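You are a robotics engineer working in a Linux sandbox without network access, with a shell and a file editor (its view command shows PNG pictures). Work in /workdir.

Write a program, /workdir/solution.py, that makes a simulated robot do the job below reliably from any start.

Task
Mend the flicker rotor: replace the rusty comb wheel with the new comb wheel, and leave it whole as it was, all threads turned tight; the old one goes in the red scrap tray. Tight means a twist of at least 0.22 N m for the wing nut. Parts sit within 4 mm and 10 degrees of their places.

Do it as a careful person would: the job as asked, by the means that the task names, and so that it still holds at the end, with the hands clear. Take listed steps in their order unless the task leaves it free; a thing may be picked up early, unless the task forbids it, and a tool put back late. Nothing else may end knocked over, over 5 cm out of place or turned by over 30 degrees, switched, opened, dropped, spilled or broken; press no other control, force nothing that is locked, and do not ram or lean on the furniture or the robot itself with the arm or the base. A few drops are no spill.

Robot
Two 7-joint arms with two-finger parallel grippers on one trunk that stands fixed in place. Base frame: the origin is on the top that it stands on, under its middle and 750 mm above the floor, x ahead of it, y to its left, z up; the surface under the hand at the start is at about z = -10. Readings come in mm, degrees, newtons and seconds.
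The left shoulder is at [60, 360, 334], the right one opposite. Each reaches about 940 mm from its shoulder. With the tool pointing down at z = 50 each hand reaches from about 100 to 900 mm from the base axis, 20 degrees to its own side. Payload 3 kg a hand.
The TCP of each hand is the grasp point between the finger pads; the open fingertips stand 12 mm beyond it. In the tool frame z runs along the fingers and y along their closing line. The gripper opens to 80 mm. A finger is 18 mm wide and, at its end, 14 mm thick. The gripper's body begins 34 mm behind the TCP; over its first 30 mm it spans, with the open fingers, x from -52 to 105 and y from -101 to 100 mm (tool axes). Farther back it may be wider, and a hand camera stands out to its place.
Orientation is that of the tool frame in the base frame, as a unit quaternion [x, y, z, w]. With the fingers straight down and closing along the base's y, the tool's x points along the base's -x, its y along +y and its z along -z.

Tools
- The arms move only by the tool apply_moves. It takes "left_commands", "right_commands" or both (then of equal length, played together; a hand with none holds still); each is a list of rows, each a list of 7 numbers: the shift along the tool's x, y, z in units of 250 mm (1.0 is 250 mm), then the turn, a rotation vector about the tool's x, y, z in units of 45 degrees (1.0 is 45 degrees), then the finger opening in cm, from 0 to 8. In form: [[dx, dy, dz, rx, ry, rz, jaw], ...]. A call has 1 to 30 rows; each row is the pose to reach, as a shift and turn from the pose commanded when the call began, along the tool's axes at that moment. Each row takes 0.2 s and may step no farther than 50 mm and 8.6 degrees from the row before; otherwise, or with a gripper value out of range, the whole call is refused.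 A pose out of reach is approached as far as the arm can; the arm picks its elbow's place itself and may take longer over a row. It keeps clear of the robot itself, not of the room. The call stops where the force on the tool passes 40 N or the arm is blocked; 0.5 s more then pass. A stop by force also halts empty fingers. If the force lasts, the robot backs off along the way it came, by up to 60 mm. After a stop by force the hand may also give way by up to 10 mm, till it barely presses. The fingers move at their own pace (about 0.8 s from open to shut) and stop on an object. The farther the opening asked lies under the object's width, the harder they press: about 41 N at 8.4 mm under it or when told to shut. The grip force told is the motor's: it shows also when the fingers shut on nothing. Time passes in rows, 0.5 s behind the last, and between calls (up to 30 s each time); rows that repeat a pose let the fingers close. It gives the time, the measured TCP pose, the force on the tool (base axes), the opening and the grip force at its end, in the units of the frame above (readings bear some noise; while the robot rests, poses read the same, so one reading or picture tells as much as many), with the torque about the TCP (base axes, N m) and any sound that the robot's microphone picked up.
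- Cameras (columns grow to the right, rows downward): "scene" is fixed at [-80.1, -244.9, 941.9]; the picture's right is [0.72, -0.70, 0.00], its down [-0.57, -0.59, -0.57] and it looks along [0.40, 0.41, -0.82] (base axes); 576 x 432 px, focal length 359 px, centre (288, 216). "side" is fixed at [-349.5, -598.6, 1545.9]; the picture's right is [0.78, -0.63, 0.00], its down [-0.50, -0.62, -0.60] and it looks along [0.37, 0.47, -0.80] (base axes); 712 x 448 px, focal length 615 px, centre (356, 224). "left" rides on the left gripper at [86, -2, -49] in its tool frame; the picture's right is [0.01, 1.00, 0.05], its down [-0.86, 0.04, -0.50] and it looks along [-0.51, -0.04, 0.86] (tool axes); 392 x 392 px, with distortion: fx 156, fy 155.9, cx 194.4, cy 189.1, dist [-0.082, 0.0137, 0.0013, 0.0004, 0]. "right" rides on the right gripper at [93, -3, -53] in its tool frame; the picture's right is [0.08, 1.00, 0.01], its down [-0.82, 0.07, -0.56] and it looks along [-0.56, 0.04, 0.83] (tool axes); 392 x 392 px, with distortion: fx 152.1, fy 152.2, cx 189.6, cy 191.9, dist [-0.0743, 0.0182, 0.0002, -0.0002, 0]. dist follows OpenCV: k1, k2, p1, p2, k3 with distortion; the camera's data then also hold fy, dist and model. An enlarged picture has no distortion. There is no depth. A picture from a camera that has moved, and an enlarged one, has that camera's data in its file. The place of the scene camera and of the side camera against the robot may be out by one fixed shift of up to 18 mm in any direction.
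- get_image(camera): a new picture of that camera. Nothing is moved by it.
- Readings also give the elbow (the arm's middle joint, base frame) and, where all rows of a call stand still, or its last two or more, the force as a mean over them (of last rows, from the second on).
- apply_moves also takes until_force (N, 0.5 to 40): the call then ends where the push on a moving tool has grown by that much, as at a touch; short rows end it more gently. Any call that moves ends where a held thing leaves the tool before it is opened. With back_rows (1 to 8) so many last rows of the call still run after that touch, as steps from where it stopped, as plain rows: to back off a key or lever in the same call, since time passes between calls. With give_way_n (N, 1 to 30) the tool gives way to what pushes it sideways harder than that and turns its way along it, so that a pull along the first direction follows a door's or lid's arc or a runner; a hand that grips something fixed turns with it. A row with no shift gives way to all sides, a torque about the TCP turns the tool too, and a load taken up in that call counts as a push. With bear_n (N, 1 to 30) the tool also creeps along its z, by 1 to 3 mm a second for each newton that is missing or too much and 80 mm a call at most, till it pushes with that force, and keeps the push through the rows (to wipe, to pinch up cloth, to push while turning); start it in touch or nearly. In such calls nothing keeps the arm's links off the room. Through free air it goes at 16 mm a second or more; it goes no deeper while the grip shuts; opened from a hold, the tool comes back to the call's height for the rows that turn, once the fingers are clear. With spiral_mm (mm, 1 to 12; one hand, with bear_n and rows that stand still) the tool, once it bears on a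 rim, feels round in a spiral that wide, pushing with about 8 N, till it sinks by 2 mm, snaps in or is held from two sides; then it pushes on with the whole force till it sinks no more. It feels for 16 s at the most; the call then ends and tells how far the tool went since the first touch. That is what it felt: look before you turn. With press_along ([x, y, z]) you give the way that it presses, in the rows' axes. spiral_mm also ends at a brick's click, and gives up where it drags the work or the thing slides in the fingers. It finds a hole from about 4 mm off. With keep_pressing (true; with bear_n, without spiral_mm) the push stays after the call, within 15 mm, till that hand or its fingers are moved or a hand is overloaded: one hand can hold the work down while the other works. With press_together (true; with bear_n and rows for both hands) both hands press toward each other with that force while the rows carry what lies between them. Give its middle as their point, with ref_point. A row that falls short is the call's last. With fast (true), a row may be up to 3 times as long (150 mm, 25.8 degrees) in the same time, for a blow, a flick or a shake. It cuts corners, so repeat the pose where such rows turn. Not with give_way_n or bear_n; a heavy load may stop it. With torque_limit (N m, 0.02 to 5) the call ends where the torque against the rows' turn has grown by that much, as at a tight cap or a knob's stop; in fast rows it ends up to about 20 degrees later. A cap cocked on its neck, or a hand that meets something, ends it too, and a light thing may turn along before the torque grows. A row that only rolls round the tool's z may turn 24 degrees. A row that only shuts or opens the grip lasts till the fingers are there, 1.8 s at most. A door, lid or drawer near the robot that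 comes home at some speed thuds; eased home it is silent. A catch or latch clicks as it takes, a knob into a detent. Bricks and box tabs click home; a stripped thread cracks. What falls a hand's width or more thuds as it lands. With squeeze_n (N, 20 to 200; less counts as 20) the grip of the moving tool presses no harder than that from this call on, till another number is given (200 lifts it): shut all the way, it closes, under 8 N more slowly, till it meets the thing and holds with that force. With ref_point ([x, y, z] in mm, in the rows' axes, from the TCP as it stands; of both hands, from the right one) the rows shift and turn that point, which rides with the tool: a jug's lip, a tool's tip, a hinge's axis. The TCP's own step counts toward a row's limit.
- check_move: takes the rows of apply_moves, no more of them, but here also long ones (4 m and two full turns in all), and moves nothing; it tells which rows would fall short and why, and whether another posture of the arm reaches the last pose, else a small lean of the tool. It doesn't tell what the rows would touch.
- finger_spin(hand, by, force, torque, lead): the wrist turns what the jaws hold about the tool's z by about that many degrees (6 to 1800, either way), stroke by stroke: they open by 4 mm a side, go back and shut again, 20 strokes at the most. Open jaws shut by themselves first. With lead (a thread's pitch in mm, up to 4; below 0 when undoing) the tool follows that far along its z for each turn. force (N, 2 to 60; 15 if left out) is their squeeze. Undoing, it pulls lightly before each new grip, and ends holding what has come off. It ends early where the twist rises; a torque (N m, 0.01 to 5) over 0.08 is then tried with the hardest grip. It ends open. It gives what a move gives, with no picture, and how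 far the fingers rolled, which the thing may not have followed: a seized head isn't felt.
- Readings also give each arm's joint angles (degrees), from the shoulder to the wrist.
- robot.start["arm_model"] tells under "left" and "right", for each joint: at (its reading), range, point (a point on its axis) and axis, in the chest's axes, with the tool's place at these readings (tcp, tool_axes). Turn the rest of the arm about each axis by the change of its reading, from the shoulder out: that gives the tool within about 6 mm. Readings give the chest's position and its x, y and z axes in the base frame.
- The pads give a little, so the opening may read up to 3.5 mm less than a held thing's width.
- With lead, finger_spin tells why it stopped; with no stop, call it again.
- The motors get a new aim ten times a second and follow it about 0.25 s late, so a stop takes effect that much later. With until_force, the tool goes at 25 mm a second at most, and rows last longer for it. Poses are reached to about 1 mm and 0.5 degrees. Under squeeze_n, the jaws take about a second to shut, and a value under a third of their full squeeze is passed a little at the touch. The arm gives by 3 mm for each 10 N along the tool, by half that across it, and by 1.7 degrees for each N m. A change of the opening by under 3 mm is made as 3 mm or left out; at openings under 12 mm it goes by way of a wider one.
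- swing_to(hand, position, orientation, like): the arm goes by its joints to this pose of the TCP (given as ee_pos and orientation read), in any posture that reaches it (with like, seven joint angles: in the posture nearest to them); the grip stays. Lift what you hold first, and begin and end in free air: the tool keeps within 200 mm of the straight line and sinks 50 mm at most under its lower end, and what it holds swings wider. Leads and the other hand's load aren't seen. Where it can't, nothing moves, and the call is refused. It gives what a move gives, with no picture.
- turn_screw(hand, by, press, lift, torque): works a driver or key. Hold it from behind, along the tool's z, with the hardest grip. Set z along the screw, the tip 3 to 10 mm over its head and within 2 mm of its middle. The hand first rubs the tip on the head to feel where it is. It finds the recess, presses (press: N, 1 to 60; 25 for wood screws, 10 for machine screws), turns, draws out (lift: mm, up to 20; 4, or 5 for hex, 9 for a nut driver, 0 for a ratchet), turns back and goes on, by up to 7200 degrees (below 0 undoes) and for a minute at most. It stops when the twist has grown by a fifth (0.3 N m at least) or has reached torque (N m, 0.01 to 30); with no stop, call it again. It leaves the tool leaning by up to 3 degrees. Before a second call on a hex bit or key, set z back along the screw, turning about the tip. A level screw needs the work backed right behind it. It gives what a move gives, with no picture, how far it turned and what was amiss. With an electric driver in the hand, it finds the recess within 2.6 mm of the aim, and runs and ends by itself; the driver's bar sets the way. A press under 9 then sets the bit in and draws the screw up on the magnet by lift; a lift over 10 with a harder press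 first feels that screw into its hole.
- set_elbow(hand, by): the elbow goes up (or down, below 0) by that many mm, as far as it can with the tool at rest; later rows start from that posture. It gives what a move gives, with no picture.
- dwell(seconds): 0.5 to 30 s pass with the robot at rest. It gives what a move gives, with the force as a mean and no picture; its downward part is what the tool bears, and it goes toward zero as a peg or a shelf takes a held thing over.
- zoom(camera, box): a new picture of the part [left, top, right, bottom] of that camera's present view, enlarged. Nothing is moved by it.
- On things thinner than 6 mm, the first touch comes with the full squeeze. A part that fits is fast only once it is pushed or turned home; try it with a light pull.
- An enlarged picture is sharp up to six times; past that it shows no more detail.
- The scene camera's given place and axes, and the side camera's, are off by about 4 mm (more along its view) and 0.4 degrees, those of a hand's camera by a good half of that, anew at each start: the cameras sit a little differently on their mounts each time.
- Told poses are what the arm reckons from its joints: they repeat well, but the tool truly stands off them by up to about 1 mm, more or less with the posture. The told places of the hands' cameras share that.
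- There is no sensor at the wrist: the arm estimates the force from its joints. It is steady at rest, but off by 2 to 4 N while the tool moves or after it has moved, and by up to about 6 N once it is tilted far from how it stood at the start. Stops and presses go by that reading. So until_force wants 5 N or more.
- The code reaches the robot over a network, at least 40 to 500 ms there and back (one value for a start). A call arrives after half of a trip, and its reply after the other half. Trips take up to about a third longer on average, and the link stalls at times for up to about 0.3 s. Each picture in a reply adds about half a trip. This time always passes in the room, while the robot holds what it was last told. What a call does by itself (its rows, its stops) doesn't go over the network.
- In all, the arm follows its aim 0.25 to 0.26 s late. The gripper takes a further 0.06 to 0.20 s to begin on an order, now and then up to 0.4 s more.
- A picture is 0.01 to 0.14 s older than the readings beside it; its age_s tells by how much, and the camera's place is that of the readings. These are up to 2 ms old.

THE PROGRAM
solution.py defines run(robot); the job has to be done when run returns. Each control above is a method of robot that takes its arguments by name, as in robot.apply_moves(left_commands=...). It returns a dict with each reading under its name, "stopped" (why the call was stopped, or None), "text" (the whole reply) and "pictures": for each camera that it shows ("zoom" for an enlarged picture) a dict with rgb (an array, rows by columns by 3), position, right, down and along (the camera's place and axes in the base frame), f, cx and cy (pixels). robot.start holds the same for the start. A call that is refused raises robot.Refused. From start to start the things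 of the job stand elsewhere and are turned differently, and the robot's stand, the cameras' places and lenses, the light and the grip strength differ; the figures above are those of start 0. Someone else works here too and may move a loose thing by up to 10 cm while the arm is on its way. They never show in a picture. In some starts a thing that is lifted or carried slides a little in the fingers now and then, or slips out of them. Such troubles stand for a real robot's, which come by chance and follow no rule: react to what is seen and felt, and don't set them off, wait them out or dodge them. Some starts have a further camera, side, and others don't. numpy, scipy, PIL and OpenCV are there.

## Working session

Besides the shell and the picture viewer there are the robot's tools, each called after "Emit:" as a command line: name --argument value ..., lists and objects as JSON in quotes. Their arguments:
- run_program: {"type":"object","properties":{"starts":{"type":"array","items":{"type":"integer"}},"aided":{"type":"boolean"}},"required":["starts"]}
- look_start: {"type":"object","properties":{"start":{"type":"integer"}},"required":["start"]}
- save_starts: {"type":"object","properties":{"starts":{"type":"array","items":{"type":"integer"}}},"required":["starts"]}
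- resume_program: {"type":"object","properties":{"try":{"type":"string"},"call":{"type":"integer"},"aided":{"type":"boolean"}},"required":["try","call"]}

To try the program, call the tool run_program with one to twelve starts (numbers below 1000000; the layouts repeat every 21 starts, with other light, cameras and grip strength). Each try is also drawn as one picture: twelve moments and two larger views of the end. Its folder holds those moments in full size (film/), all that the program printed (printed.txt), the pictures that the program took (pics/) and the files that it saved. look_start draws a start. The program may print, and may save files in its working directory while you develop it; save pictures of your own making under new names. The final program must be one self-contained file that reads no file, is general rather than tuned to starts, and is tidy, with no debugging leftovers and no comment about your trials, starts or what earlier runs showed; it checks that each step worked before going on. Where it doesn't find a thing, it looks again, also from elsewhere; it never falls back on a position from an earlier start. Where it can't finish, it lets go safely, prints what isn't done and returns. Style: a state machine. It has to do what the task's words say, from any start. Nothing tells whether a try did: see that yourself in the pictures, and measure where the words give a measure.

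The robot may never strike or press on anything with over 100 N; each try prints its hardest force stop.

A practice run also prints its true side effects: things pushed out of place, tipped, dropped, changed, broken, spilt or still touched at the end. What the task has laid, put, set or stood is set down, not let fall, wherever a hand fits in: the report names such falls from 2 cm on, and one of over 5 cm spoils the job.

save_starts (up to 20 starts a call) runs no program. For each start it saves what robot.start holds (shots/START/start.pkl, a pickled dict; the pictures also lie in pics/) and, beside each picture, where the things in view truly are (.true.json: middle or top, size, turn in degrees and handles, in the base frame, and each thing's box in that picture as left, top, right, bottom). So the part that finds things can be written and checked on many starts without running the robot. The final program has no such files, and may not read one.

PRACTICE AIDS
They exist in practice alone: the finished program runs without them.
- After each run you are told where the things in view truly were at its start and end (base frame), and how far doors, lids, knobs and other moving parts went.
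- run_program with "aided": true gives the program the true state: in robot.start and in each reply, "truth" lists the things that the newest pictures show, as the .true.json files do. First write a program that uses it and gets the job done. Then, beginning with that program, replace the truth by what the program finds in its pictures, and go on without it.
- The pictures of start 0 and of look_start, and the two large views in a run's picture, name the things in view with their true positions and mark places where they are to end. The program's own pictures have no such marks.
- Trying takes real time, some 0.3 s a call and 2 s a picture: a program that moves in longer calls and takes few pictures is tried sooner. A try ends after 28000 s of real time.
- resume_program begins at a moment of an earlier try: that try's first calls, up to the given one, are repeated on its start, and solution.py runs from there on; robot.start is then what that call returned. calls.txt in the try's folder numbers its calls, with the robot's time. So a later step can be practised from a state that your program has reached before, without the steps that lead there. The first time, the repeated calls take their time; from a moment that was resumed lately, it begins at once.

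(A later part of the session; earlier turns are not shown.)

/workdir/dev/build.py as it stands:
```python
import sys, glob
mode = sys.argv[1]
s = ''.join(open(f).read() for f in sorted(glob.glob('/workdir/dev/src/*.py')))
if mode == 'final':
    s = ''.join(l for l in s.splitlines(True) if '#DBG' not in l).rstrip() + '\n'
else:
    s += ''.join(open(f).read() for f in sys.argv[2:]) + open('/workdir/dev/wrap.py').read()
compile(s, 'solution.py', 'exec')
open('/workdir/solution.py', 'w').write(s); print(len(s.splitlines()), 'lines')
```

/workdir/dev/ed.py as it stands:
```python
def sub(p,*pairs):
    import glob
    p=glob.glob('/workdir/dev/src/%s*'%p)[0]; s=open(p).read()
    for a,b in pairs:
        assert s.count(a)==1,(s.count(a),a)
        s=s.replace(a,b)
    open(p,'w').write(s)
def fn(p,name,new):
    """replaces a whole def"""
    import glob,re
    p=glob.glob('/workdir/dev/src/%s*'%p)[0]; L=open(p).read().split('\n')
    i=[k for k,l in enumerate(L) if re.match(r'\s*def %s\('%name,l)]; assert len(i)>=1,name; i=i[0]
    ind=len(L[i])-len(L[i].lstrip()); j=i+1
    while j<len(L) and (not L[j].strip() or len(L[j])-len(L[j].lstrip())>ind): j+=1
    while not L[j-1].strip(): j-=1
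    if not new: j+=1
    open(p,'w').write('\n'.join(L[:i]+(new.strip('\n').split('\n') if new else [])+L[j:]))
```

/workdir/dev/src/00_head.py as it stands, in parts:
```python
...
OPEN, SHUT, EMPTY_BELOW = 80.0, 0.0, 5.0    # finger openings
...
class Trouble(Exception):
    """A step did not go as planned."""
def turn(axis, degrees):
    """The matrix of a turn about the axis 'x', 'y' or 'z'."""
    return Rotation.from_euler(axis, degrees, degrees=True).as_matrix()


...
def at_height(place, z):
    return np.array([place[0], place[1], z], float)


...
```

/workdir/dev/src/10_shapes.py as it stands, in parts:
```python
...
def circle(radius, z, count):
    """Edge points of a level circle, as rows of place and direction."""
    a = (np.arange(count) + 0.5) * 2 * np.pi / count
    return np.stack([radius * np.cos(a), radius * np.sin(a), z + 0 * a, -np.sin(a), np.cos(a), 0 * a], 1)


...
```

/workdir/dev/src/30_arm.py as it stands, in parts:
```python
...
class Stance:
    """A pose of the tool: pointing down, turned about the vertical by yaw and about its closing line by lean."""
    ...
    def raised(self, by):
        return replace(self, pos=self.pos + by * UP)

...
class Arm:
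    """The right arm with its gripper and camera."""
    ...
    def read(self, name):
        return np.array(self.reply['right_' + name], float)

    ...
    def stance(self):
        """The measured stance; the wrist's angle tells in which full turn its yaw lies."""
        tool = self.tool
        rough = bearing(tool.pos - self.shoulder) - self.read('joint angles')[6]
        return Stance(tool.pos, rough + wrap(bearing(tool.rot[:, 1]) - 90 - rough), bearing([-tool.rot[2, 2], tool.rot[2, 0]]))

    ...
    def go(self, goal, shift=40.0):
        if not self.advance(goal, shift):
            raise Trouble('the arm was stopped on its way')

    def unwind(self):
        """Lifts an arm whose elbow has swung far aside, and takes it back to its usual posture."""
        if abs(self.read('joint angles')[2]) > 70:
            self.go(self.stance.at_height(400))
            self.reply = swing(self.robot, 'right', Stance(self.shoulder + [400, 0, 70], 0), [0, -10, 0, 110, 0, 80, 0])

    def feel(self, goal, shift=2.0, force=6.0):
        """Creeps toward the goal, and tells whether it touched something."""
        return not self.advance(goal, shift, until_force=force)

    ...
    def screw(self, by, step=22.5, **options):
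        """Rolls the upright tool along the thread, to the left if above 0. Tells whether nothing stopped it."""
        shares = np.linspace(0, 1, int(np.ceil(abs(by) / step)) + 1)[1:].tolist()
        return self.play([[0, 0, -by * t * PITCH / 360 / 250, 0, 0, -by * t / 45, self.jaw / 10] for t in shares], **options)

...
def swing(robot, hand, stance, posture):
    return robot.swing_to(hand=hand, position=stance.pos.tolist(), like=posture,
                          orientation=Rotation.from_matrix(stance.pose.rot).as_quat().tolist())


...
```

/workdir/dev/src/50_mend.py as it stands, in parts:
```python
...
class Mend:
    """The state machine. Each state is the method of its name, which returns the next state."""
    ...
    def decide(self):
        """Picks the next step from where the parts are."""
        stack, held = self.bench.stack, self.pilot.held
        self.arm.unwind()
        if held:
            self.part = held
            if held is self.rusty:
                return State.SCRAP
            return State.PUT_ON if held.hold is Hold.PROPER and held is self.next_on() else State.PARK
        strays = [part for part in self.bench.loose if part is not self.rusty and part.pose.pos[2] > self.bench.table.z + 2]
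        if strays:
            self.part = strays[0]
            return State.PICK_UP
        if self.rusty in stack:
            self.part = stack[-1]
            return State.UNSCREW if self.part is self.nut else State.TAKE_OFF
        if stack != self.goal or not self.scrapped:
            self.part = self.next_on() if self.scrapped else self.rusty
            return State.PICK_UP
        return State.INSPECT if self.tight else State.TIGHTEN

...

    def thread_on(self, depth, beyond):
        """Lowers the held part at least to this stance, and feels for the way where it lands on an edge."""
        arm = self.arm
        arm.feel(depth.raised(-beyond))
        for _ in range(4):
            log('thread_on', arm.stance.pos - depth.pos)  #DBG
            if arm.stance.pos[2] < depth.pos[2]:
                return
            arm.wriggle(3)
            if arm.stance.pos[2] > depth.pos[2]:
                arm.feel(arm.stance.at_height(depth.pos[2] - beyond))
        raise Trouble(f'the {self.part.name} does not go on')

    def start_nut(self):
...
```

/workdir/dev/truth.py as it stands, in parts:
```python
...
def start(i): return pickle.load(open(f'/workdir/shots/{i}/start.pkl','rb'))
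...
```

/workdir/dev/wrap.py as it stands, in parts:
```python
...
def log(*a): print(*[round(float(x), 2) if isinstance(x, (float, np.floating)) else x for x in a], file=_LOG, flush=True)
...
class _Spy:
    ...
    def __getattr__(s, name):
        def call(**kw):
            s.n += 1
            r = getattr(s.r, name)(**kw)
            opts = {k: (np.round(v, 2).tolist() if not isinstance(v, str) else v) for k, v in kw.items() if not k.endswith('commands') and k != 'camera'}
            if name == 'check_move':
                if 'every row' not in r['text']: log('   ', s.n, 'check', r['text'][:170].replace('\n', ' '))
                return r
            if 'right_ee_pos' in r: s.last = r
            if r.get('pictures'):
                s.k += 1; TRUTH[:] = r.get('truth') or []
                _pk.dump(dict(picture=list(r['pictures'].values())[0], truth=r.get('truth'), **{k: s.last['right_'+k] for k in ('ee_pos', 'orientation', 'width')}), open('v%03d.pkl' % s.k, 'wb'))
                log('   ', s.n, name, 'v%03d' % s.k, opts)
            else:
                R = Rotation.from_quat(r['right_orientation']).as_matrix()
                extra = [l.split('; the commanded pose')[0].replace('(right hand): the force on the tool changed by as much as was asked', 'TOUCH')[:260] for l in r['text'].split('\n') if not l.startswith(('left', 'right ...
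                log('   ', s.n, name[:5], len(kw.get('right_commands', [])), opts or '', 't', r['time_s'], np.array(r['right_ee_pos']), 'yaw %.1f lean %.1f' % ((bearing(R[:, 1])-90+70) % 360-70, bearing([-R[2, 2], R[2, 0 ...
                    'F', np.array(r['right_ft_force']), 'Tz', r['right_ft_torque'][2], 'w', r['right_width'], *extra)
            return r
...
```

View /workdir/runs/025_start15/film.png

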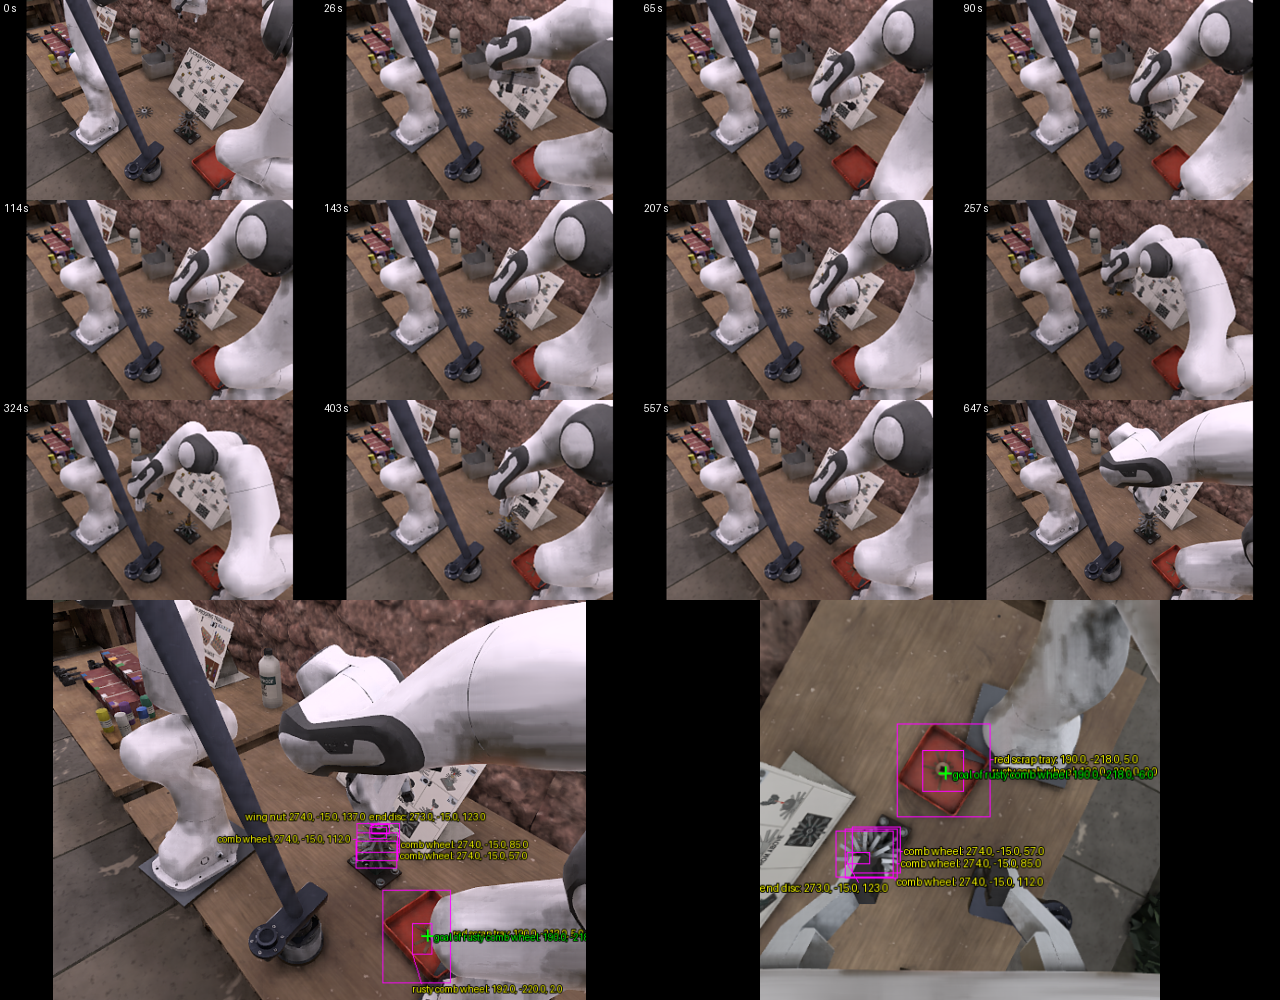

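```bash
cd /workdir/runs/026_start10 && grep -n -i "stopp\|passed\|blocked" log.txt | grep -v TOUCH | cut -c1-420 | head; echo; n=$(grep -n -i "112\|passed 40\|over 40" log.txt | grep -i "force\|N" | grep -v " 112\.\|v112\|^.*    112 " | head -1 | cut -d: -f1); grep -n "STATE\|TROUBLE" log.txt | head -70 | tr '\n' ';'
```

```text
147:    144 apply 2  t 207.6 [508.  223.9 157.6] yaw 120.0 lean -0.2 F [-1.4  1.3  0.2] Tz 0.11 w 0.0 stopped in row 1 (right hand): the held thing left the tool
278:    264 apply 4 {'bear_n': 7, 'spiral_mm': 3, 'press_along': [-0.0, 0.0, 1.0]} t 358.2 [314.6 -46.4 100.9] yaw 115.4 lean 0.2 F [-0.3  0.3 -0.2] Tz 0.11 w 28.1 stopped in row 4 (right hand): the force on the tool passed its limit at 112 N (the readings are from after the stop)
384:    350 apply 4 {'bear_n': 7, 'spiral_mm': 3, 'press_along': [-0.0, 0.0, 1.0]} t 488.2 [315.2 -45.8 145.8] yaw 146.1 lean 0.1 F [-0.4 -0.1  0.7] Tz 0.01 w 15.8 the right tool went since the first touch: [0.0, -0.1, 0.0] stopped in row 4 (right hand): it sank and bears again, or is held from two sides
457:    420 apply 30 {'torque_limit': 0.45} t 658.6 [314.7 -46.  138.8] yaw 180.2 lean 0.1 F [-0.8  0.5 -0.7] Tz -0.04 w 15.4 stopped in row 3 (right hand): the torque grew by the amount asked

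1:STATE MAKE_ROOM None;5:STATE SURVEY None;16:STATE MEASURE None;38:STATE DECIDE new wheel;39:STATE UNSCREW wing nut;92:STATE DECIDE wing nut;93:STATE PARK wing nut;106:STATE DECIDE wing nut;107:STATE TAKE_OFF end disc;115:STATE DECIDE end disc;116:STATE PARK end disc;129:STATE DECIDE end disc;130:STATE TAKE_OFF top wheel;140:STATE DECIDE top wheel;141:STATE PARK top wheel;148:TROUBLE PARK the fingers are empty;149:STATE RECOVER top wheel;160:STATE SEARCH top wheel;202:STATE DECIDE top wheel;203:STATE TAKE_OFF upper spacer;213:STATE DECIDE upper spacer;214:STATE PARK upper spacer;227:STATE DECIDE upper spacer;230:STATE TAKE_OFF rusty wheel;243:STATE DECIDE rusty wheel;244:STATE SCRAP rusty wheel;256:STATE DECIDE rusty wheel;257:STATE PICK_UP new wheel;267:STATE DECIDE new wheel;268:STATE PUT_ON new wheel;284:STATE DECIDE new wheel;287:STATE PICK_UP upper spacer;296:STATE DECIDE upper spacer;297:STATE PUT_ON upper spacer;312:STATE DECIDE upper spacer;313:STATE PICK_UP top wheel;323:STATE DECIDE top wheel;324:STATE PUT_ON top wheel;339:STATE DECIDE top wheel;340:STATE PICK_UP end disc;349:STATE DECIDE end disc;350:STATE PUT_ON end disc;364:STATE DECIDE end disc;365:STATE PICK_UP wing nut;374:STATE DECIDE wing nut;375:STATE PUT_ON wing nut;392:STATE DECIDE wing nut;395:STATE TIGHTEN wing nut;480:STATE DECIDE wing nut;481:STATE INSPECT wing nut;
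```

```bash
cd /workdir/runs/026_start9 && n=$(grep -n TROUBLE log.txt | head -1 | cut -d: -f1); sed -n "$((n-14)),$((n+40))p" log.txt | cut -c1-220; head -30 log.txt | cut -c1-200; head -12 calls.txt | cut -c1-200
```

```text
    114 apply 8  t 149.2 [306.8  43.6 140.2] yaw 13.6 lean -0.3 F [-1.8 -0.1  0.4] Tz -0.22 w 55.8
    115 apply 1  t 149.9 [306.   44.8 141.1] yaw 13.9 lean 0.3 F [-1.   0.2 -0.2] Tz -0.21 w 55.8
    116 apply 1  t 151.3 [306.3  44.  141. ] yaw 13.9 lean 0.4 F [-0.5 -3.   0. ] Tz -0.22 w 15.0
    117 apply 8  t 153.6 [306.2  44.  141.5] yaw 193.9 lean 0.0 F [-2.2  1.   0. ] Tz -0.11 w 15.0
    118 apply 9 {'until_force': 7} t 154.8 [306.2  44.  141.5] yaw 194.0 lean 0.0 F [-2.   1.3 -0.4] Tz -0.08 w 15.0 stopped in row 3 TOUCH
    119 apply 1  t 156.0 [306.2  44.  141.5] yaw 194.0 lean 0.0 F [-2.1  1.3 -0.4] Tz -0.07 w 56.2
    120 apply 8  t 158.2 [306.5  44.1 140.9] yaw 13.6 lean 0.4 F [-0.8 -0.5  1.9] Tz -0.22 w 56.2
    121 apply 1  t 158.9 [306.2  44.3 141.9] yaw 13.8 lean -0.3 F [ 0.2 -1.1  1.9] Tz -0.32 w 56.2
    122 apply 1  t 160.3 [306.3  44.  141.8] yaw 13.8 lean -0.3 F [ 0.6 -2.6  2.3] Tz -0.29 w 15.0
    123 apply 8  t 162.4 [305.8  44.2 142.2] yaw 194.1 lean 0.4 F [-2.5 -1.7 -1. ] Tz -0.24 w 15.0
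    124 apply 9 {'until_force': 7} t 164.8 [306.1  44.  150.3] yaw 193.4 lean -0.3 F [-2.9 -2.2 -0.2] Tz -0.31 w 15.0
    125 apply 4 {'until_force': 28} t 166.2 [306.2  43.6 166.1] yaw 193.4 lean -0.3 F [-2.2 -0.3  1.8] Tz -0.23 w 15.0
STATE DECIDE wing nut
    126 apply 6  t 168.1 [306.   44.4 400.2] yaw 193.4 lean -0.2 F [-0.3  0.6  0. ] Tz -0.24 w 15.0
TROUBLE DECIDE it found no way there; nothing moved
STATE RECOVER wing nut
    128 apply 3 {'until_force': 25} t 169.3 [305.6  45.1 415.9] yaw 193.4 lean -0.3 F [-1.8 -0.5  0.6] Tz -0.26 w 15.0
STATE DECIDE wing nut
    129 apply 1  t 170.1 [305.6  45.8 400.3] yaw 193.4 lean -0.3 F [-0.6 -0.5 -0.1] Tz -0.09 w 15.0
TROUBLE DECIDE it found no way there; nothing moved
STATE RECOVER wing nut
    131 apply 3 {'until_force': 25} t 171.3 [305.6  45.8 415.1] yaw 193.4 lean -0.3 F [ 0.  -2.1  0.8] Tz -0.15 w 15.0
STATE DECIDE wing nut
    132 apply 1  t 172.0 [305.7  46.  400.4] yaw 193.4 lean -0.3 F [-1.4 -1.1 -0.2] Tz -0.11 w 15.0
TROUBLE DECIDE it found no way there; nothing moved
STATE RECOVER wing nut
    134 apply 3 {'until_force': 25} t 173.3 [305.3  46.  415.4] yaw 193.4 lean -0.3 F [-0.7 -1.6  0.5] Tz -0.06 w 15.0
STATE DECIDE wing nut
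    135 apply 1  t 174.0 [305.8  46.  400.3] yaw 193.4 lean -0.3 F [-0.3 -1.5  1.1] Tz -0.21 w 15.0
TROUBLE DECIDE it found no way there; nothing moved
STATE RECOVER wing nut
    137 apply 3 {'until_force': 25} t 175.2 [305.6  45.9 415.2] yaw 193.4 lean -0.3 F [-0.5 -1.   1.7] Tz -0.16 w 15.0
STATE DECIDE wing nut
    138 apply 1  t 176.0 [305.6  46.3 399.6] yaw 193.4 lean -0.3 F [-0.8 -0.2  1. ] Tz -0.13 w 15.0
    139 swing 0 {'hand': 'right', 'position': [459.9, -360.0, 404.0], 'like': [0, -10, 0, 110, 0, 80, 0], 'orientation': [0.0, 1.0, 0.0, 0.0]} t 180.3 [ 459.8 -360.2  403.9] yaw 0.0 lean 0.0 F [-2.  -0.8  0.4] Tz -0.3 w 
STATE PARK wing nut
    142 apply 10  t 183.4 [ 360.1 -167.2  403.4] yaw 75.0 lean -0.3 F [-0.3 -2.7  0.9] Tz -0.19 w 15.0
    143 apply 7  t 185.3 [ 359.5 -167.9  149.9] yaw 74.9 lean -0.3 F [-0.2 -0.7 -0.2] Tz -0.12 w 15.0
    144 get_image v015 {}
bare 0 221 221 [0.0, -0.019999999552965164, 0.05000000074505806]
    146 apply 3  t 186.8 [ 359.4 -168.4   56.3] yaw 74.9 lean -0.2 F [-2.4  1.4  0.5] Tz -0.15 w 15.0
    147 apply 1  t 187.7 [ 359.7 -168.2   48.1] yaw 75.2 lean -0.4 F [-2.1 -0.1  1. ] Tz -0.17 w 15.0
    148 apply 18 {'until_force': 6.0} t 191.5 [ 360.4 -167.7    6. ] yaw 75.2 lean -0.1 F [-0.2 -0.3  0.7] Tz -0.34 w 15.0 stopped in row 16 TOUCH
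set down [0.3 0.2 0.5] 0.0
    149 apply 1  t 192.4 [ 359.6 -168.2    6. ] yaw 75.2 lean -0.1 F [-0.3  0.7  0.9] Tz -0.38 w 35.0
    150 apply 5  t 194.0 [ 359.6 -168.1   66.3] yaw 75.2 lean -0.1 F [ 1.5 -1.2  1. ] Tz -0.28 w 35.0
    151 zoom v016 {'box': [118, 129, 263, 275]}
sight 0.76 [ 360.2 -168.1   -9.3] -127.57 from [ 360.2 -167.9   -9.4]
STATE DECIDE wing nut
STATE TAKE_OFF end disc
    154 apply 3  t 195.9 [ 359.2 -168.4  181.2] yaw 75.2 lean -0.4 F [-1.2 -1.8  1.4] Tz -0.16 w 53.1
    155 apply 6  t 197.6 [306.7  44.9 181.4] yaw 105.0 lean 0.3 F [ 0.8 -0.6  2. ] Tz -0.12 w 53.1
    156 zoom v017 {'box': [117, 139, 267, 289]}
seated [(0.83, array([ 0. , -0. , -0.4]), 4.1)]
    157 apply 19 {'until_force': 6.0} t 202.1 [306.6  43.8 126.3] yaw 104.7 lean -0.3 F [-1.1  0.9  1.3] Tz -0.32 w 53.1
STATE MAKE_ROOM None
    1 apply 1  t 0.8 [ 593.8 -156.7  360.1] yaw 0.0 lean 0.0 F [ 0.3 -1.3 -0.8] Tz -0.18 w 80.0
    2 apply 0  t 3.3 [ 593.8 -156.6  360.1] yaw 0.0 lean 0.0 F [ 0.3 -1.2 -0.6] Tz -0.19 w 80.0
    3 swing 0 {'hand': 'left', 'position': [60.0, 830.0, 560.0], 'like': [-90, -10, 0, 100, 0, 90, 0], 'orientation': [-0.71, 0.71, 0.0, 0.0]} t 6.7 [ 593.8 -156.5  360.1] yaw 0.0 lean 0.0 F [ 0.1 -1.
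STATE SURVEY None
    4 apply 7  t 8.7 [ 370.1 -249.3  340.3] yaw -0.2 lean 29.7 F [-1.2 -0.9  4. ] Tz -0.25 w 80.0
    5 get_image v001 {}
    6 zoom v002 {'box': [87, 72, 293, 277]}
    7 apply 6  t 12.5 [369.1 -18.9 338.8] yaw 0.3 lean 30.3 F [-0.9 -1.   3.6] Tz -0.26 w 80.0
    8 get_image v003 {}
    9 zoom v004 {'box': [89, 74, 294, 279]}
    10 apply 6  t 16.3 [369.2 209.8 340.4] yaw 0.2 lean 30.1 F [-1.4 -0.1  3.4] Tz -0.19 w 80.0
    11 get_image v005 {}
    12 zoom v006 {'box': [88, 73, 293, 279]}
crown 0.73 [310.   47.9 106.5]
STATE MEASURE None
    13 apply 5  t 20.2 [309.7  47.4 340. ] yaw 19.8 lean -0.1 F [-3.2  0.4  1.2] Tz -0.17 w 80.0
    14 apply 2  t 21.1 [309.4  47.5 286.2] yaw 19.8 lean -0.1 F [-2.  -0.6  1.2] Tz -0.14 w 80.0
    15 zoom v007 {'box': [139, 103, 247, 210]}
    18 apply 1  t 23.6 [307.8  43.4 286.6] yaw 20.3 lean -0.1 F [-2.2  0.   1.6] Tz -0.2 w 80.0
    19 apply 3  t 24.8 [308.6  43.2 186. ] yaw 19.9 lean 0.2 F [-1.3  0.9  1. ] Tz -0.13 w 80.0
    20 zoom v008 {'box': [118, 127, 269, 278]}
    23 apply 12  t 28.1 [308.5  43.3 186.4] yaw 110.1 lean 0.1 F [-1.9 -0.5  0.6] Tz -0.14 w 80.0
    24 zoom v009 {'box': [118, 127, 268, 277]}
    27 apply 12  t 31.4 [308.3  43.4 186.9] yaw 200.0 lean 0.1 F [-0.3 -0.7  1.7] Tz -0.2 w 80.0
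    28 zoom v010 {'box': [118, 127, 268, 277]}
    31 apply 8  t 34.4 [291.   12.5 187.2] yaw 239.8 lean 40.0 F [-0.5  0.   0.8] Tz -0.22 w 80.0
    32 zoom v011 {'box': [123, 146, 260, 283]}
    35 apply 21  t 39.5 [300.5  22.9 187.2] yaw 84.4 lean -14.7 F [-1.1 -0.7  1.6] Tz -0.26 w 80.0
    36 apply 2  t 40.5 [301.8  24.3 187.3] yaw 70.2 lean -19.9 F [-1.7 -0.5  1.7] Tz -0.25 w 80.0
1 0.8 s apply_moves
2 3.3 s apply_moves
3 6.7 s swing_to
4 8.7 s apply_moves
5 8.8 s get_image
6 8.9 s zoom
7 12.5 s apply_moves
8 12.5 s get_image
9 12.7 s zoom
10 16.3 s apply_moves
11 16.4 s get_image
12 16.5 s zoom
```

```bash
cd /workdir/runs/026_start10 && sed -n 257,284p log.txt | cut -c1-330; grep "shaft yaw\|^crown" log.txt | cut -c1-400; cd ..; grep -h -A1 "^thread_on" 02[1-6]_*/log.txt | grep -B1 spiral | cut -c1-300; grep -c "^thread_on" 02[1-6]_*/log.txt
```

```text
STATE PICK_UP new wheel
    248 apply 3  t 328.4 [ 270.6 -299.8  159.1] yaw -0.1 lean 35.5 F [-0.6 -0.2  0.7] Tz -0.2 w 47.1
    249 apply 14  t 332.0 [338.3 236.8 158.9] yaw 104.7 lean 0.2 F [-0.6 -0.7  1. ] Tz 0.02 w 47.1
    250 apply 3  t 333.4 [337.7 236.5  64.4] yaw 105.3 lean -0.3 F [-1.3  0.6 -0.1] Tz -0.13 w 47.1
    251 zoom v037 {'box': [139, 122, 287, 270]}
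sight 0.71 [336.2 235.7  -2.2] 17.12 from [336.8 236.3  -2.2]
    252 apply 1  t 334.9 [336.9 235.9  53.9] yaw 104.7 lean 0.0 F [-0.8  0.2  0.1] Tz 0.03 w 47.1
    253 apply 14 {'until_force': 6.0} t 338.5 [337.1 235.9  14.3] yaw 105.1 lean -0.2 F [-0.6  0.3  0.6] Tz 0.03 w 47.1
    254 apply 1  t 340.3 [337.1 235.7  14.1] yaw 105.1 lean -0.2 F [-0.5  0.2  0.7] Tz 0.04 w 28.1
    255 apply 10 {'until_force': 28} t 343.1 [336.7 235.8  63.7] yaw 105.1 lean -0.2 F [-0.8  0.8 -1.2] Tz 0.03 w 28.1
STATE DECIDE new wheel
STATE PUT_ON new wheel
    258 apply 3  t 345.2 [336.5 235.3 170.8] yaw 105.1 lean -0.2 F [ 0.   0.2 -0.8] Tz 0.07 w 28.1
    259 apply 8  t 347.5 [315.8 -44.9 171.6] yaw 116.0 lean 0.0 F [ 0.1  1.6 -1. ] Tz 0.03 w 28.1
    260 zoom v038 {'box': [123, 157, 320, 353]}
in_fingers 0.67 0.03 [-0.1  0.2 -0.1] 0.4
grasp new wheel 0.67 [0.2, -1.05, 0.18] yaw 0.55 tilt 0.24 y -0.22
    261 apply 2  t 349.1 [314.8 -45.2 161.7] yaw 115.4 lean -0.4 F [-0.5  1.   0.3] Tz 0.15 w 28.1
    262 apply 2  t 350.4 [314.6 -45.6 156.9] yaw 115.5 lean -0.1 F [-0.5  0.9 -0.8] Tz 0.09 w 28.1
    263 apply 21 {'until_force': 6.0} t 354.0 [314.8 -45.8 132.8] yaw 115.4 lean 0.1 F [-0.6  1.4 -0.4] Tz -0.11 w 28.1 stopped in row 14 TOUCH
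thread_on [ 0.3  0.1 28.3]
    264 apply 4 {'bear_n': 7, 'spiral_mm': 3, 'press_along': [-0.0, 0.0, 1.0]} t 358.2 [314.6 -46.4 100.9] yaw 115.4 lean 0.2 F [-0.3  0.3 -0.2] Tz 0.11 w 28.1 stopped in row 4 (right hand): the force on the tool passed its limit at 112 N (the readings are from after the stop)
thread_on [ 0.1 -0.5 -3.6]
    265 apply 1  t 359.6 [314.6 -46.4 100.9] yaw 115.4 lean 0.2 F [-1.2  0.4  0.7] Tz 0.1 w 47.1
    266 apply 6  t 361.5 [315.  -46.8 181.8] yaw 115.4 lean -0.1 F [-1.6  1.3 -0.8] Tz -0.1 w 47.1
    267 zoom v039 {'box': [149, 120, 268, 239]}
seated [(0.69, array([-0.5, -0.4,  0. ]), -1.0)]
STATE DECIDE new wheel
crown 0.64 [314.2 -45.  106.5]
crown [314.7 -45.7 104.8] -2.0 92.14 [ 0.3 -0.3  0.9 -0.1 -0.3  0.2] [0.78, 0.71, 0.69, 0.72, 0.72, 0.71, 0.71] [([315.0, -46.0, 60.0], -92.0, 0, 53.0), ([336.0, 236.0, 5.0], -103.0, 0, -3.0), ([315.0, -46.0, 112.0], -92.0, 0, 105.0)]
shaft yaw -2.0 [([315.0, -46.0, 60.0], -92.0, 0, 53.0), ([336.0, 236.0, 5.0], -103.0, 0, -3.0), ([315.0, -46.0, 112.0], -93.0, 0, 105.0)]
thread_on [-0.3 -0.3 10.3]
    275 apply 4 {'bear_n': 7, 'spiral_mm': 3, 'press_along': [-0.01, 0.0, 1.0]} t 418.5 [298.8 186.  117.1] yaw 104.3 lean 0.2 F [-2.5 -1.1  2. ] Tz -0.24 w 29.2 the right tool went since the first touch: [-0.8, -1.0, -11.9] stopped in row 4 (right hand): it sank and bears again, or is held from two
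--
thread_on [ 0.1 -0.3 10.4]
    666 apply 4 {'bear_n': 7, 'spiral_mm': 3, 'press_along': [0.0, -0.0, 1.0]} t 566.4 [353.1  37.9 131. ] yaw 77.7 lean -0.4 F [-1.  -0.8 -0.5] Tz 0.14 w 30.5 the right tool went since the first touch: [-0.6, -0.9, 0.1] stopped in row 4 (right hand): it sank and bears again, or is held from two sid
--
thread_on [ 0.9  0.  14.8]
    345 apply 4 {'bear_n': 7, 'spiral_mm': 3, 'press_along': [0.01, -0.0, 1.0]} t 458.6 [341.2 171.5 126. ] yaw 104.5 lean -0.3 F [0.6 1.  1.9] Tz 0.11 w 31.8 the right tool went since the first touch: [-0.5, 1.0, 0.0] stopped in row 4 (right hand): it sank and bears again, or is held from two sides
--
thread_on [ 0.4  0.5 14.6]
    326 apply 4 {'bear_n': 7, 'spiral_mm': 3, 'press_along': [0.0, 0.0, 1.0]} t 485.6 [315.3 135.4 136. ] yaw 105.1 lean -0.6 F [-2.1 -1.6  1.9] Tz -0.04 w 35.5 the right tool went since the first touch: [-0.2, -1.4, -0.1] stopped in row 4 (right hand): it sank and bears again, or is held from two s
--
thread_on [ 0.1  0.2 10.9]
    275 apply 4 {'bear_n': 7, 'spiral_mm': 3, 'press_along': [-0.01, -0.01, 1.0]} t 414.8 [274.1 -16.1 121.4] yaw 104.9 lean 0.3 F [-0.8  1.1 -0.2] Tz 0.05 w 30.3 the right tool went since the first touch: [0.5, -1.0, 0.0] stopped in row 4 (right hand): it sank and bears again, or is held from two s
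--
thread_on [ 0.3  0.1 28.3]
    264 apply 4 {'bear_n': 7, 'spiral_mm': 3, 'press_along': [-0.0, 0.0, 1.0]} t 358.2 [314.6 -46.4 100.9] yaw 115.4 lean 0.2 F [-0.3  0.3 -0.2] Tz 0.11 w 28.1 stopped in row 4 (right hand): the force on the tool passed its limit at 112 N (the readings are from after the stop)
--
thread_on [ 0.6 -0.1 22.7]
    284 apply 4 {'bear_n': 7, 'spiral_mm': 3, 'press_along': [0.0, 0.0, 1.0]} t 389.6 [315.7 -32.5 109.1] yaw 89.8 lean -0.2 F [-0.4 -1.6  0.8] Tz 0.04 w 27.5 the right tool went since the first touch: [-1.0, 0.6, 0.0] stopped in row 4 (right hand): it sank and bears again, or is held from two sides
--
thread_on [-0.4  0.2 26.4]
    261 apply 4 {'bear_n': 7, 'spiral_mm': 3, 'press_along': [0.0, 0.0, 1.0]} t 348.9 [305.8  43.8  95.3] yaw 91.5 lean -0.4 F [-0.1 -1.8 -0.3] Tz -0.2 w 28.6 the right tool went since the first touch: [-0.3, -0.3, 0.0] stopped in row 4 (right hand): it sank and bears again, or is held from two side
021_start0/log.txt:5
021_start3/log.txt:4
021_start4/log.txt:5
021_start8/log.txt:5
022_start4/log.txt:0
023_start2/log.txt:5
024_start2/log.txt:0
025_start15/log.txt:5
026_start10/log.txt:5
026_start11/log.txt:4
026_start18/log.txt:4
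026_start5/log.txt:4
026_start6/log.txt:5
026_start9/log.txt:5
```

```bash
cd /workdir/dev && sed -i "s/'w', r\['right_width'\], \*extra)/'w', r['right_width'], 'J', *[int(a) for a in r['right_joint angles'][:6]], *extra)/" wrap.py && cat > x5.py <<'EOF'

def run(robot):
    arm = Arm(robot); arm.jaw = SHUT
    def show(t): print(t, arm.read('joint angles'), arm.read('elbow'), arm.read('ee_pos'), arm.reply['text'].split('\n')[-1][:200])
    show('start')
    print(robot.start['arm_model']['right']['range'])
    arm.reply = robot.set_elbow(hand='right', by=300); show('elbow up')
    arm.go(arm.stance.at_height(400)); show('high')
    arm.reply = robot.set_elbow(hand='right', by=300); show('elbow up')
    arm.go(Stance(np.array([400., -100, 400]), 40)); show('crossing')
    try: arm.reply = swing(robot, 'right', Stance(np.array([400., -100, 400]), 40), [37, -10, 0, 110, 0, 80, 0]); show('swung')
    except robot.Refused as e: print(e)
EOF
python3 build.py dev x5.py
```

```text
1727 lines
```

Emit:
resume_program --try "026_start9" --call 125 --aided true

```text
start 9: the program ran to its end; ended at 175 s after 5 calls; force stops 0; side effects: rotor nut is still touched; picture: runs/027_start9/film.png
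truly, at the start (base frame, mm): comb wheel middle [306.0, 44.0, 54.0], turned -102.0 degrees; brass spacer middle [306.0, 44.0, 67.0], turned -102.0 degrees; comb wheel middle [342.0, 294.0, -2.0], turned 1.0 degrees; brass spacer middle [306.0, 44.0, 93.0], turned -102.0 degrees; comb wheel middle [306.0, 44.0, 106.0], turned -102.0 degrees; end disc middle [306.0, 44.0, 117.0], turned -102.0 degrees; wing nut middle [306.0, 44.0, 130.0], turned 110.0 degrees; rusty comb wheel middle [306.0, 44.0, 80.0], turned -102.0 degrees; red scrap tray inside top [191.0, -149.0, -5.0], turned -90.0 degrees; leaflet middle [574.0, 91.0, 114.0], turned -111.0 degrees; flicker case middle [673.0, 452.0, 97.0], turned -105.0 degrees
truly, at the end (base frame, mm): comb wheel middle [306.0, 44.0, 54.0], turned -102.0 degrees; brass spacer middle [306.0, 44.0, 67.0], turned -102.0 degrees; comb wheel middle [342.0, 294.0, -2.0], turned 1.0 degrees; brass spacer middle [306.0, 44.0, 93.0], turned -102.0 degrees; comb wheel middle [306.0, 44.0, 106.0], turned -102.0 degrees; end disc middle [306.0, 44.0, 117.0], turned -102.0 degrees; wing nut middle [400.0, -100.0, 394.0], turned 18.0 degrees; rusty comb wheel middle [306.0, 44.0, 80.0], turned -102.0 degrees; red scrap tray inside top [191.0, -149.0, -5.0], turned -90.0 degrees; leaflet middle [574.0, 91.0, 114.0], turned -111.0 degrees
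start [ -56.2   -8.1  115.9  142.1   13.2   35.2 -144.3] [  77.2 -252.2  642. ] [306.4  43.8 166.1] chest axes: [[1.0, 0.0, 0.0], [0.0, 1.0, 0.0], [0.0, 0.0, 1.0]]
[[-164.0, 164.0], [-99.0, 99.0], [-164.0, 164.0], [6.0, 174.0], [-164.0, 164.0], [-33.0, 179.0], [-209.0, 119.0]]
elbow up [ -56.2   -8.1  115.9  142.1   13.2   35.2 -144.3] [  77.2 -252.2  642. ] [306.4  43.9 166.1] chest axes: [[1.0, 0.0, 0.0], [0.0, 1.0, 0.0], [0.0, 0.0, 1.0]]
high [ -62.    26.   128.7  124.1  -20.9   74.1 -117.7] [ 159.9 -411.   641. ] [306.   44.6 400.9] chest axes: [[1.0, 0.0, 0.0], [0.0, 1.0, 0.0], [0.0, 0.0, 1.0]]
elbow up [ -87.1   17.8  149.3  124.8   -9.5   71.2 -126.9] [ 103.9 -386.8  657.1] [305.9  44.9 400.4] chest axes: [[1.0, 0.0, 0.0], [0.0, 1.0, 0.0], [0.0, 0.0, 1.0]]
crossing [-98.5  30.3 142.6 132.  -18.4  73.7  13.1] [  94.  -468.8  640.1] [399.7 -99.9 400. ] chest axes: [[1.0, 0.0, 0.0], [0.0, 1.0, 0.0], [0.0, 0.0, 1.0]]
it found no way there; nothing moved
```

```bash
cd /workdir/dev && cat > x5.py <<'EOF'

def run(robot):
    arm = Arm(robot); arm.jaw = SHUT
    def show(t): print(t, arm.read('joint angles'), arm.read('elbow'), arm.read('ee_pos'), arm.reply['time_s'])
    show('start')
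    arm.go(arm.stance.at_height(380)); show('high')
    home = Stance(at_height(arm.shoulder + turn('z', 55) @ [560, 0, 0], 380), 100)
    arm.go(home); show('home')
    arm.reply = robot.set_elbow(hand='right', by=300); show('elbow up')
    try: arm.reply = swing(robot, 'right', home, [55, 0, 0, 105, 0, 75, -45]); show('swung')
    except robot.Refused as e: print(e)
    arm.go(Stance(np.array([306., 44, 380]), 100)); show('over')
    arm.go(Stance(np.array([306., 44, 175]), 14)); show('down')
    for k in range(8):
        arm.screw(180); show('left')
        arm.screw(-180); show('right')
        arm.go(Stance(np.array([306., 44, 175]), 14)); show('go')
EOF
python3 build.py dev x5.py
```

```text
1732 lines
```

Emit:
resume_program --try "026_start9" --call 125 --aided true

```text
start 9: the program ran to its end; ended at 222 s after 30 calls; force stops 0; side effects: rotor nut is still touched; picture: runs/028_start9/film.png
truly, at the start (base frame, mm): comb wheel middle [306.0, 44.0, 54.0], turned -102.0 degrees; brass spacer middle [306.0, 44.0, 67.0], turned -102.0 degrees; comb wheel middle [342.0, 294.0, -2.0], turned 1.0 degrees; brass spacer middle [306.0, 44.0, 93.0], turned -102.0 degrees; comb wheel middle [306.0, 44.0, 106.0], turned -102.0 degrees; end disc middle [306.0, 44.0, 117.0], turned -102.0 degrees; wing nut middle [306.0, 44.0, 130.0], turned 110.0 degrees; rusty comb wheel middle [306.0, 44.0, 80.0], turned -102.0 degrees; red scrap tray inside top [191.0, -149.0, -5.0], turned -90.0 degrees; leaflet middle [574.0, 91.0, 114.0], turned -111.0 degrees; flicker case middle [673.0, 452.0, 97.0], turned -105.0 degrees
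truly, at the end (base frame, mm): comb wheel middle [306.0, 44.0, 54.0], turned -102.0 degrees; brass spacer middle [306.0, 44.0, 67.0], turned -102.0 degrees; comb wheel middle [342.0, 294.0, -2.0], turned 1.0 degrees; brass spacer middle [306.0, 44.0, 93.0], turned -102.0 degrees; comb wheel middle [306.0, 44.0, 106.0], turned -102.0 degrees; end disc middle [306.0, 44.0, 117.0], turned -102.0 degrees; wing nut middle [306.0, 44.0, 169.0], turned -9.0 degrees; rusty comb wheel middle [306.0, 44.0, 80.0], turned -102.0 degrees; red scrap tray inside top [191.0, -149.0, -5.0], turned -90.0 degrees; red scrap tray middle [191.0, -149.0, 6.0], turned -90.0 degrees; leaflet middle [574.0, 91.0, 114.0], turned -111.0 degrees
] 177.1
down [-69.6  -3.8 128.6 142.1   4.6  35.7  41.8] [  95.3 -269.9  645.9] [306.7  44.  174.6] 180.0
left [ -74.2   -3.3  133.3  142.2    3.6   35.5 -137.1] [  98.  -272.   645.9] [306.1  43.7 174.8] 182.2
right [-63.9  -4.3 123.1 142.1   5.8  35.9  40.3] [  91.9 -268.   646.1] [305.8  44.  174.5] 184.4
go [-63.9  -4.1 123.  142.1   6.3  35.8  40.4] [  92.9 -268.9  645.9] [306.1  44.  175.5] 185.2
left [ -69.4   -3.5  128.3  142.2    5.3   35.6 -138.2] [  96.  -271.1  646. ] [306.5  43.8 175.6] 187.3
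right [-54.3  -5.5 113.6 142.1   9.1  35.8  38.1] [  84.1 -264.   645.1] [306.6  44.2 175.7] 189.5
go [-54.   -5.8 113.4 142.2   8.7  35.8  38.7] [  82.9 -263.1  645. ] [305.7  43.8 174.2] 190.2
left [ -66.4   -3.7  125.5  142.4    5.1   35.4 -138.2] [  93.9 -271.2  645.8] [305.6  43.9 175.2] 192.7
right [-53.9  -6.2 113.4 142.    9.5  36.   37.8] [  82.1 -262.   644.9] [306.   44.3 174. ] 194.9
go [-53.7  -6.  113.1 142.    9.2  36.1  38.5] [  82.9 -263.   645. ] [305.8  44.3 174.9] 195.6
left [ -66.8   -3.5  125.8  142.4    5.1   35.6 -137.9] [  94.7 -272.1  647. ] [305.8  43.5 175.8] 197.9
right [-51.9  -5.9 111.4 142.4   9.2  35.5  38.1] [  81.9 -263.9  644.9] [305.8  43.9 175.3] 200.1
go [-55.2  -5.5 114.5 142.    8.8  36.1  38.8] [  85.1 -264.   644.8] [305.7  44.1 175.1] 200.8
left [ -67.3   -3.8  126.3  141.9    5.6   36.4 -138.4] [  93.9 -270.   645.9] [305.9  43.9 175.6] 203.1
right [-55.3  -5.5 114.6 142.1   8.8  35.9  38.4] [  85.1 -263.9  645. ] [305.9  43.8 174.8] 205.3
go [-55.3  -5.6 114.6 142.1   8.8  35.9  38.4] [  85.1 -263.9  645. ] [306.   43.9 174.8] 206.1
left [ -66.6   -3.7  125.7  142.1    4.9   35.9 -138.3] [  94. -271.  646.] [305.6  44.1 176.1] 208.6
right [-56.2  -5.4 115.4 141.8   8.5  36.6  38.3] [  86.  -264.2  644.9] [305.8  43.6 175.6] 210.8
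go [-56.1  -5.7 115.4 142.    8.7  35.9  38.7] [  85.1 -263.   645. ] [306.7  44.4 174.6] 211.6
left [ -66.4   -3.8  125.5  142.2    5.    35.5 -137.9] [  94.  -270.1  646. ] [306.3  44.2 175.5] 213.9
right [-55.2  -5.5 114.5 142.4   8.2  35.3  38.9] [  84.8 -265.   645. ] [306.1  44.  174.5] 216.0
go [-55.2  -5.5 114.5 142.    8.4  36.2  39. ] [  85.  -263.9  645. ] [306.   44.1 175.3] 216.8
left [ -66.4   -3.7  125.5  142.2    5.2   35.7 -137.9] [  94. -271.  646.] [306.   44.3 175.7] 218.9
right [-54.6  -5.6 114.  142.1   8.4  35.9  39. ] [  84.  -264.1  644.9] [305.9  44.3 175.3] 221.3
go [-54.6  -5.6 114.  142.1   8.4  36.   39.1] [  84.  -264.1  644.9] [305.9  44.4 175.2] 222.1
```

```bash
cd /workdir/runs/028_start9 && head -8 printed.txt
```

```text
start [ -56.2   -8.1  115.9  142.1   13.2   35.2 -144.3] [  77.2 -252.2  642. ] [306.4  43.8 166.1] 166.2
high [ -61.7   25.1  127.5  126.3  -21.    71.3 -117.7] [ 160.1 -406.8  641. ] [306.   45.1 380.8] 167.9
home [-64.7  -0.5 119.6 111.1   0.5  68.5 -45.4] [ 106.1 -290.1  650. ] [380.7  99.1 379.9] 170.9
elbow up [-64.7  -0.4 119.6 111.1   0.4  68.5 -45.5] [ 106.1 -290.1  650. ] [380.8  99.  380.1] 171.7
swung [-64.5  -0.4 119.4 111.2   0.4  68.4 -45.5] [ 106.1 -291.   649.9] [380.7  98.8 379.6] 175.9
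over [-67.4  23.1 131.9 126.9 -18.   70.  -26.8] [ 144.9 -404.1  646.1] [305.8  44.  381.3] 177.1
down [-69.6  -3.8 128.6 142.1   4.6  35.7  41.8] [  95.3 -269.9  645.9] [306.7  44.  174.6] 180.0
left [ -74.2   -3.3  133.3  142.2    3.6   35.5 -137.1] [  98.  -272.   645.9] [306.1  43.7 174.8] 182.2
```

```bash
cd /workdir/runs && cat 022_start4/printed.txt | head; grep -n "TROUBLE\|check" 022_start4/log.txt | cut -c1-260 | head -20; sed -n 1,14p 022_start4/log.txt | cut -c1-200; echo; grep -h "check" 02[1356]*/log.txt | sed 's/[0-9.-]\+/N/g' | cut -c1-200 | sort | uniq -c | sort -rn | head; grep -c swing 02[3-6]*/log.txt
```

```text
[  60. -360.    0.] [  5.2 -80.9 114.3 171.5  75.7  69.9 -96. ] [-263.2 -313.9  350.9] Stance(pos=array([ 219.2, -224.7,   74.9]), yaw=np.float64(119.89356787950712), lean=36.2936515891708)
cross 1 : row 1 (row 1: the arm would meet the robot's body; short by 160.0 mm and 0.0 degrees; another posture of the arm reaches 
cross fine 12 : row 4 (row 4: the arm would meet the robot's body; short by 8.0 mm and 0.0 degrees; another posture of the arm reaches th
up 2 every row is in reach
up,cross 2 : row 2 (row 2: the arm would meet the robot's body; short by 115.0 mm and 0.0 degrees; another posture of the arm reaches 
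unlean 2 : row 2 (row 2: joint 2, 4 at its end (1 is at the shoulder); short by 2.0 mm and 33.0 degrees; another posture of the arm 
out 1 every row is in reach
cross unlean 1 every row is in reach
cross home 1 every row is in reach
2:    2 check right hand would fall short: row 1 (row 1: the arm would meet the robot's body; short by 160.0 mm and 0.0 degrees; another posture of the arm reaches the last pose)
3:    3 check right hand would fall short: row 4 (row 4: the arm would meet the robot's body; short by 8.0 mm and 0.0 degrees; another posture of the arm reaches the last pose)
4:    5 check right hand would fall short: row 2 (row 2: the arm would meet the robot's body; short by 115.0 mm and 0.0 degrees; another posture of the arm reaches the last pose)
5:    6 check right hand would fall short: row 2 (row 2: joint 2, 4 at its end (1 is at the shoulder); short by 2.0 mm and 33.0 degrees; another posture of the arm reaches the last pos
    1 dwell 0 {'seconds': 0.5} t 341.6 [ 219.2 -224.7   74.9] yaw 119.9 lean 36.3 F [-1.1  0.5 -1.2] Tz -0.08 w 49.6
    2 check right hand would fall short: row 1 (row 1: the arm would meet the robot's body; short by 160.0 mm and 0.0 degrees; another posture of the arm reaches the last pose)
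    3 check right hand would fall short: row 4 (row 4: the arm would meet the robot's body; short by 8.0 mm and 0.0 degrees; another posture of the arm reaches the last pose)
    5 check right hand would fall short: row 2 (row 2: the arm would meet the robot's body; short by 115.0 mm and 0.0 degrees; another posture of the arm reaches the last pose)
    6 check right hand would fall short: row 2 (row 2: joint 2, 4 at its end (1 is at the shoulder); short by 2.0 mm and 33.0 degrees; another posture of the arm reaches the last pos
real 2.04 cpu 0.01

    112     N check right hand would fall short: row N (row N: the arm would meet the robot's body; short by N mm and N degrees; another posture of the arm reaches the last pose)
     65     N check right hand would fall short: row N, N, N, N (row N: the arm would meet the robot's body; short by N mm and N degrees; no clear posture reaches the last pose from he
     48     N check right hand would fall short: row N, N, N, N (row N: the arm would meet the robot's body; short by N mm and N degrees; no clear posture reaches the last pose from h
     36     N check right hand would fall short: row N, N, N (row N: the arm would meet the robot's body; short by N mm and N degrees; no clear posture reaches the last pose from here
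     32     N check right hand would fall short: row N, N, N, N (row N: the arm would meet the robot's body; short by N mm and N degrees; no clear posture reaches the last pose from 
     20     N check right hand would fall short: row N, N, N (row N: the arm is stretched; short by N mm and N degrees; no clear posture reaches the last pose from here; it does wit
     12     N check right hand would fall short: row N, N, N (row N: the arm is stretched; short by N mm and N degrees; no clear posture reaches the last pose from here; it does with th
      5     N check right hand would fall short: row N, N, N (row N: the arm would meet the robot's body; short by N mm and N degrees; no clear posture reaches the last pose from her
      5     N check right hand would fall short: row N, N, N (row N: the arm would meet the other arm; short by N mm and N degrees; no clear posture reaches the last pose from here; it 
      4     N check right hand would fall short: row N, N, N (row N: the arm would meet the other arm; short by N mm and N degrees; no clear posture reaches the last pose from here; it
023_start2/log.txt:1
024_start2/log.txt:2
025_start15/log.txt:1
026_start10/log.txt:4
026_start11/log.txt:2
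026_start18/log.txt:2
026_start5/log.txt:2
026_start6/log.txt:2
026_start9/log.txt:4
```

```bash
cd /workdir/dev && cat > /tmp/e.py <<'EOF'
import sys; sys.path.insert(0,'/workdir/dev')
from ed import *
fn('50','thread_on','''
    def thread_on(self, depth, beyond):
        """Lowers the held part at least to this stance. Where it lands on an edge, it is tried a little aside."""
        arm, aim = self.arm, depth
        for aside in [np.zeros(3), *circle(1.1, 0, 6)[:, :3], np.zeros(3)]:
            arm.feel(aim.raised(-beyond), force=8)
            log('thread_on', arm.stance.pos - depth.pos)  #DBG
            if arm.stance.pos[2] < depth.pos[2]:
                return
            aim = replace(depth, pos=depth.pos + aside)
            arm.go(aim.at_height(arm.stance.pos[2] + 1.5))
        raise Trouble(f'the {self.part.name} does not go on')
''')
fn('30','unwind','''
    def unwind(self):
        """Lifts an arm whose upper arm has rolled far round, and takes it back to its usual posture if there is a way."""
        if abs(self.read('joint angles')[2]) > 70:
            self.go(self.stance.at_height(400))
            with suppress(self.robot.Refused):
                self.reply = swing(self.robot, 'right', Stance(self.shoulder + [400, 0, 70], 0), [0, -10, 0, 110, 0, 80, 0])
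''')
sub('50',("""        self.arm.unwind()
        if held:""","""        if held:"""),
("""        strays = [""","""        self.arm.unwind()
        strays = ["""))
EOF
python3 /tmp/e.py && cat > x6.py <<'EOF'

# dev harness: aims beside the shaft on purpose
import random
_r6 = random.Random(1)
_mg = Mend.measure_grasp
def _mg2(self):
    _mg(self)
    off = turn('z', _r6.uniform(0, 360)) @ [1.7, 0, 0]
    log('OFFSET', off)
    self.pilot.grasp = replace(self.pilot.grasp, pos=self.pilot.grasp.pos + off)
Mend.measure_grasp = _mg2
EOF
python3 build.py dev x6.py
```

```text
1726 lines
```

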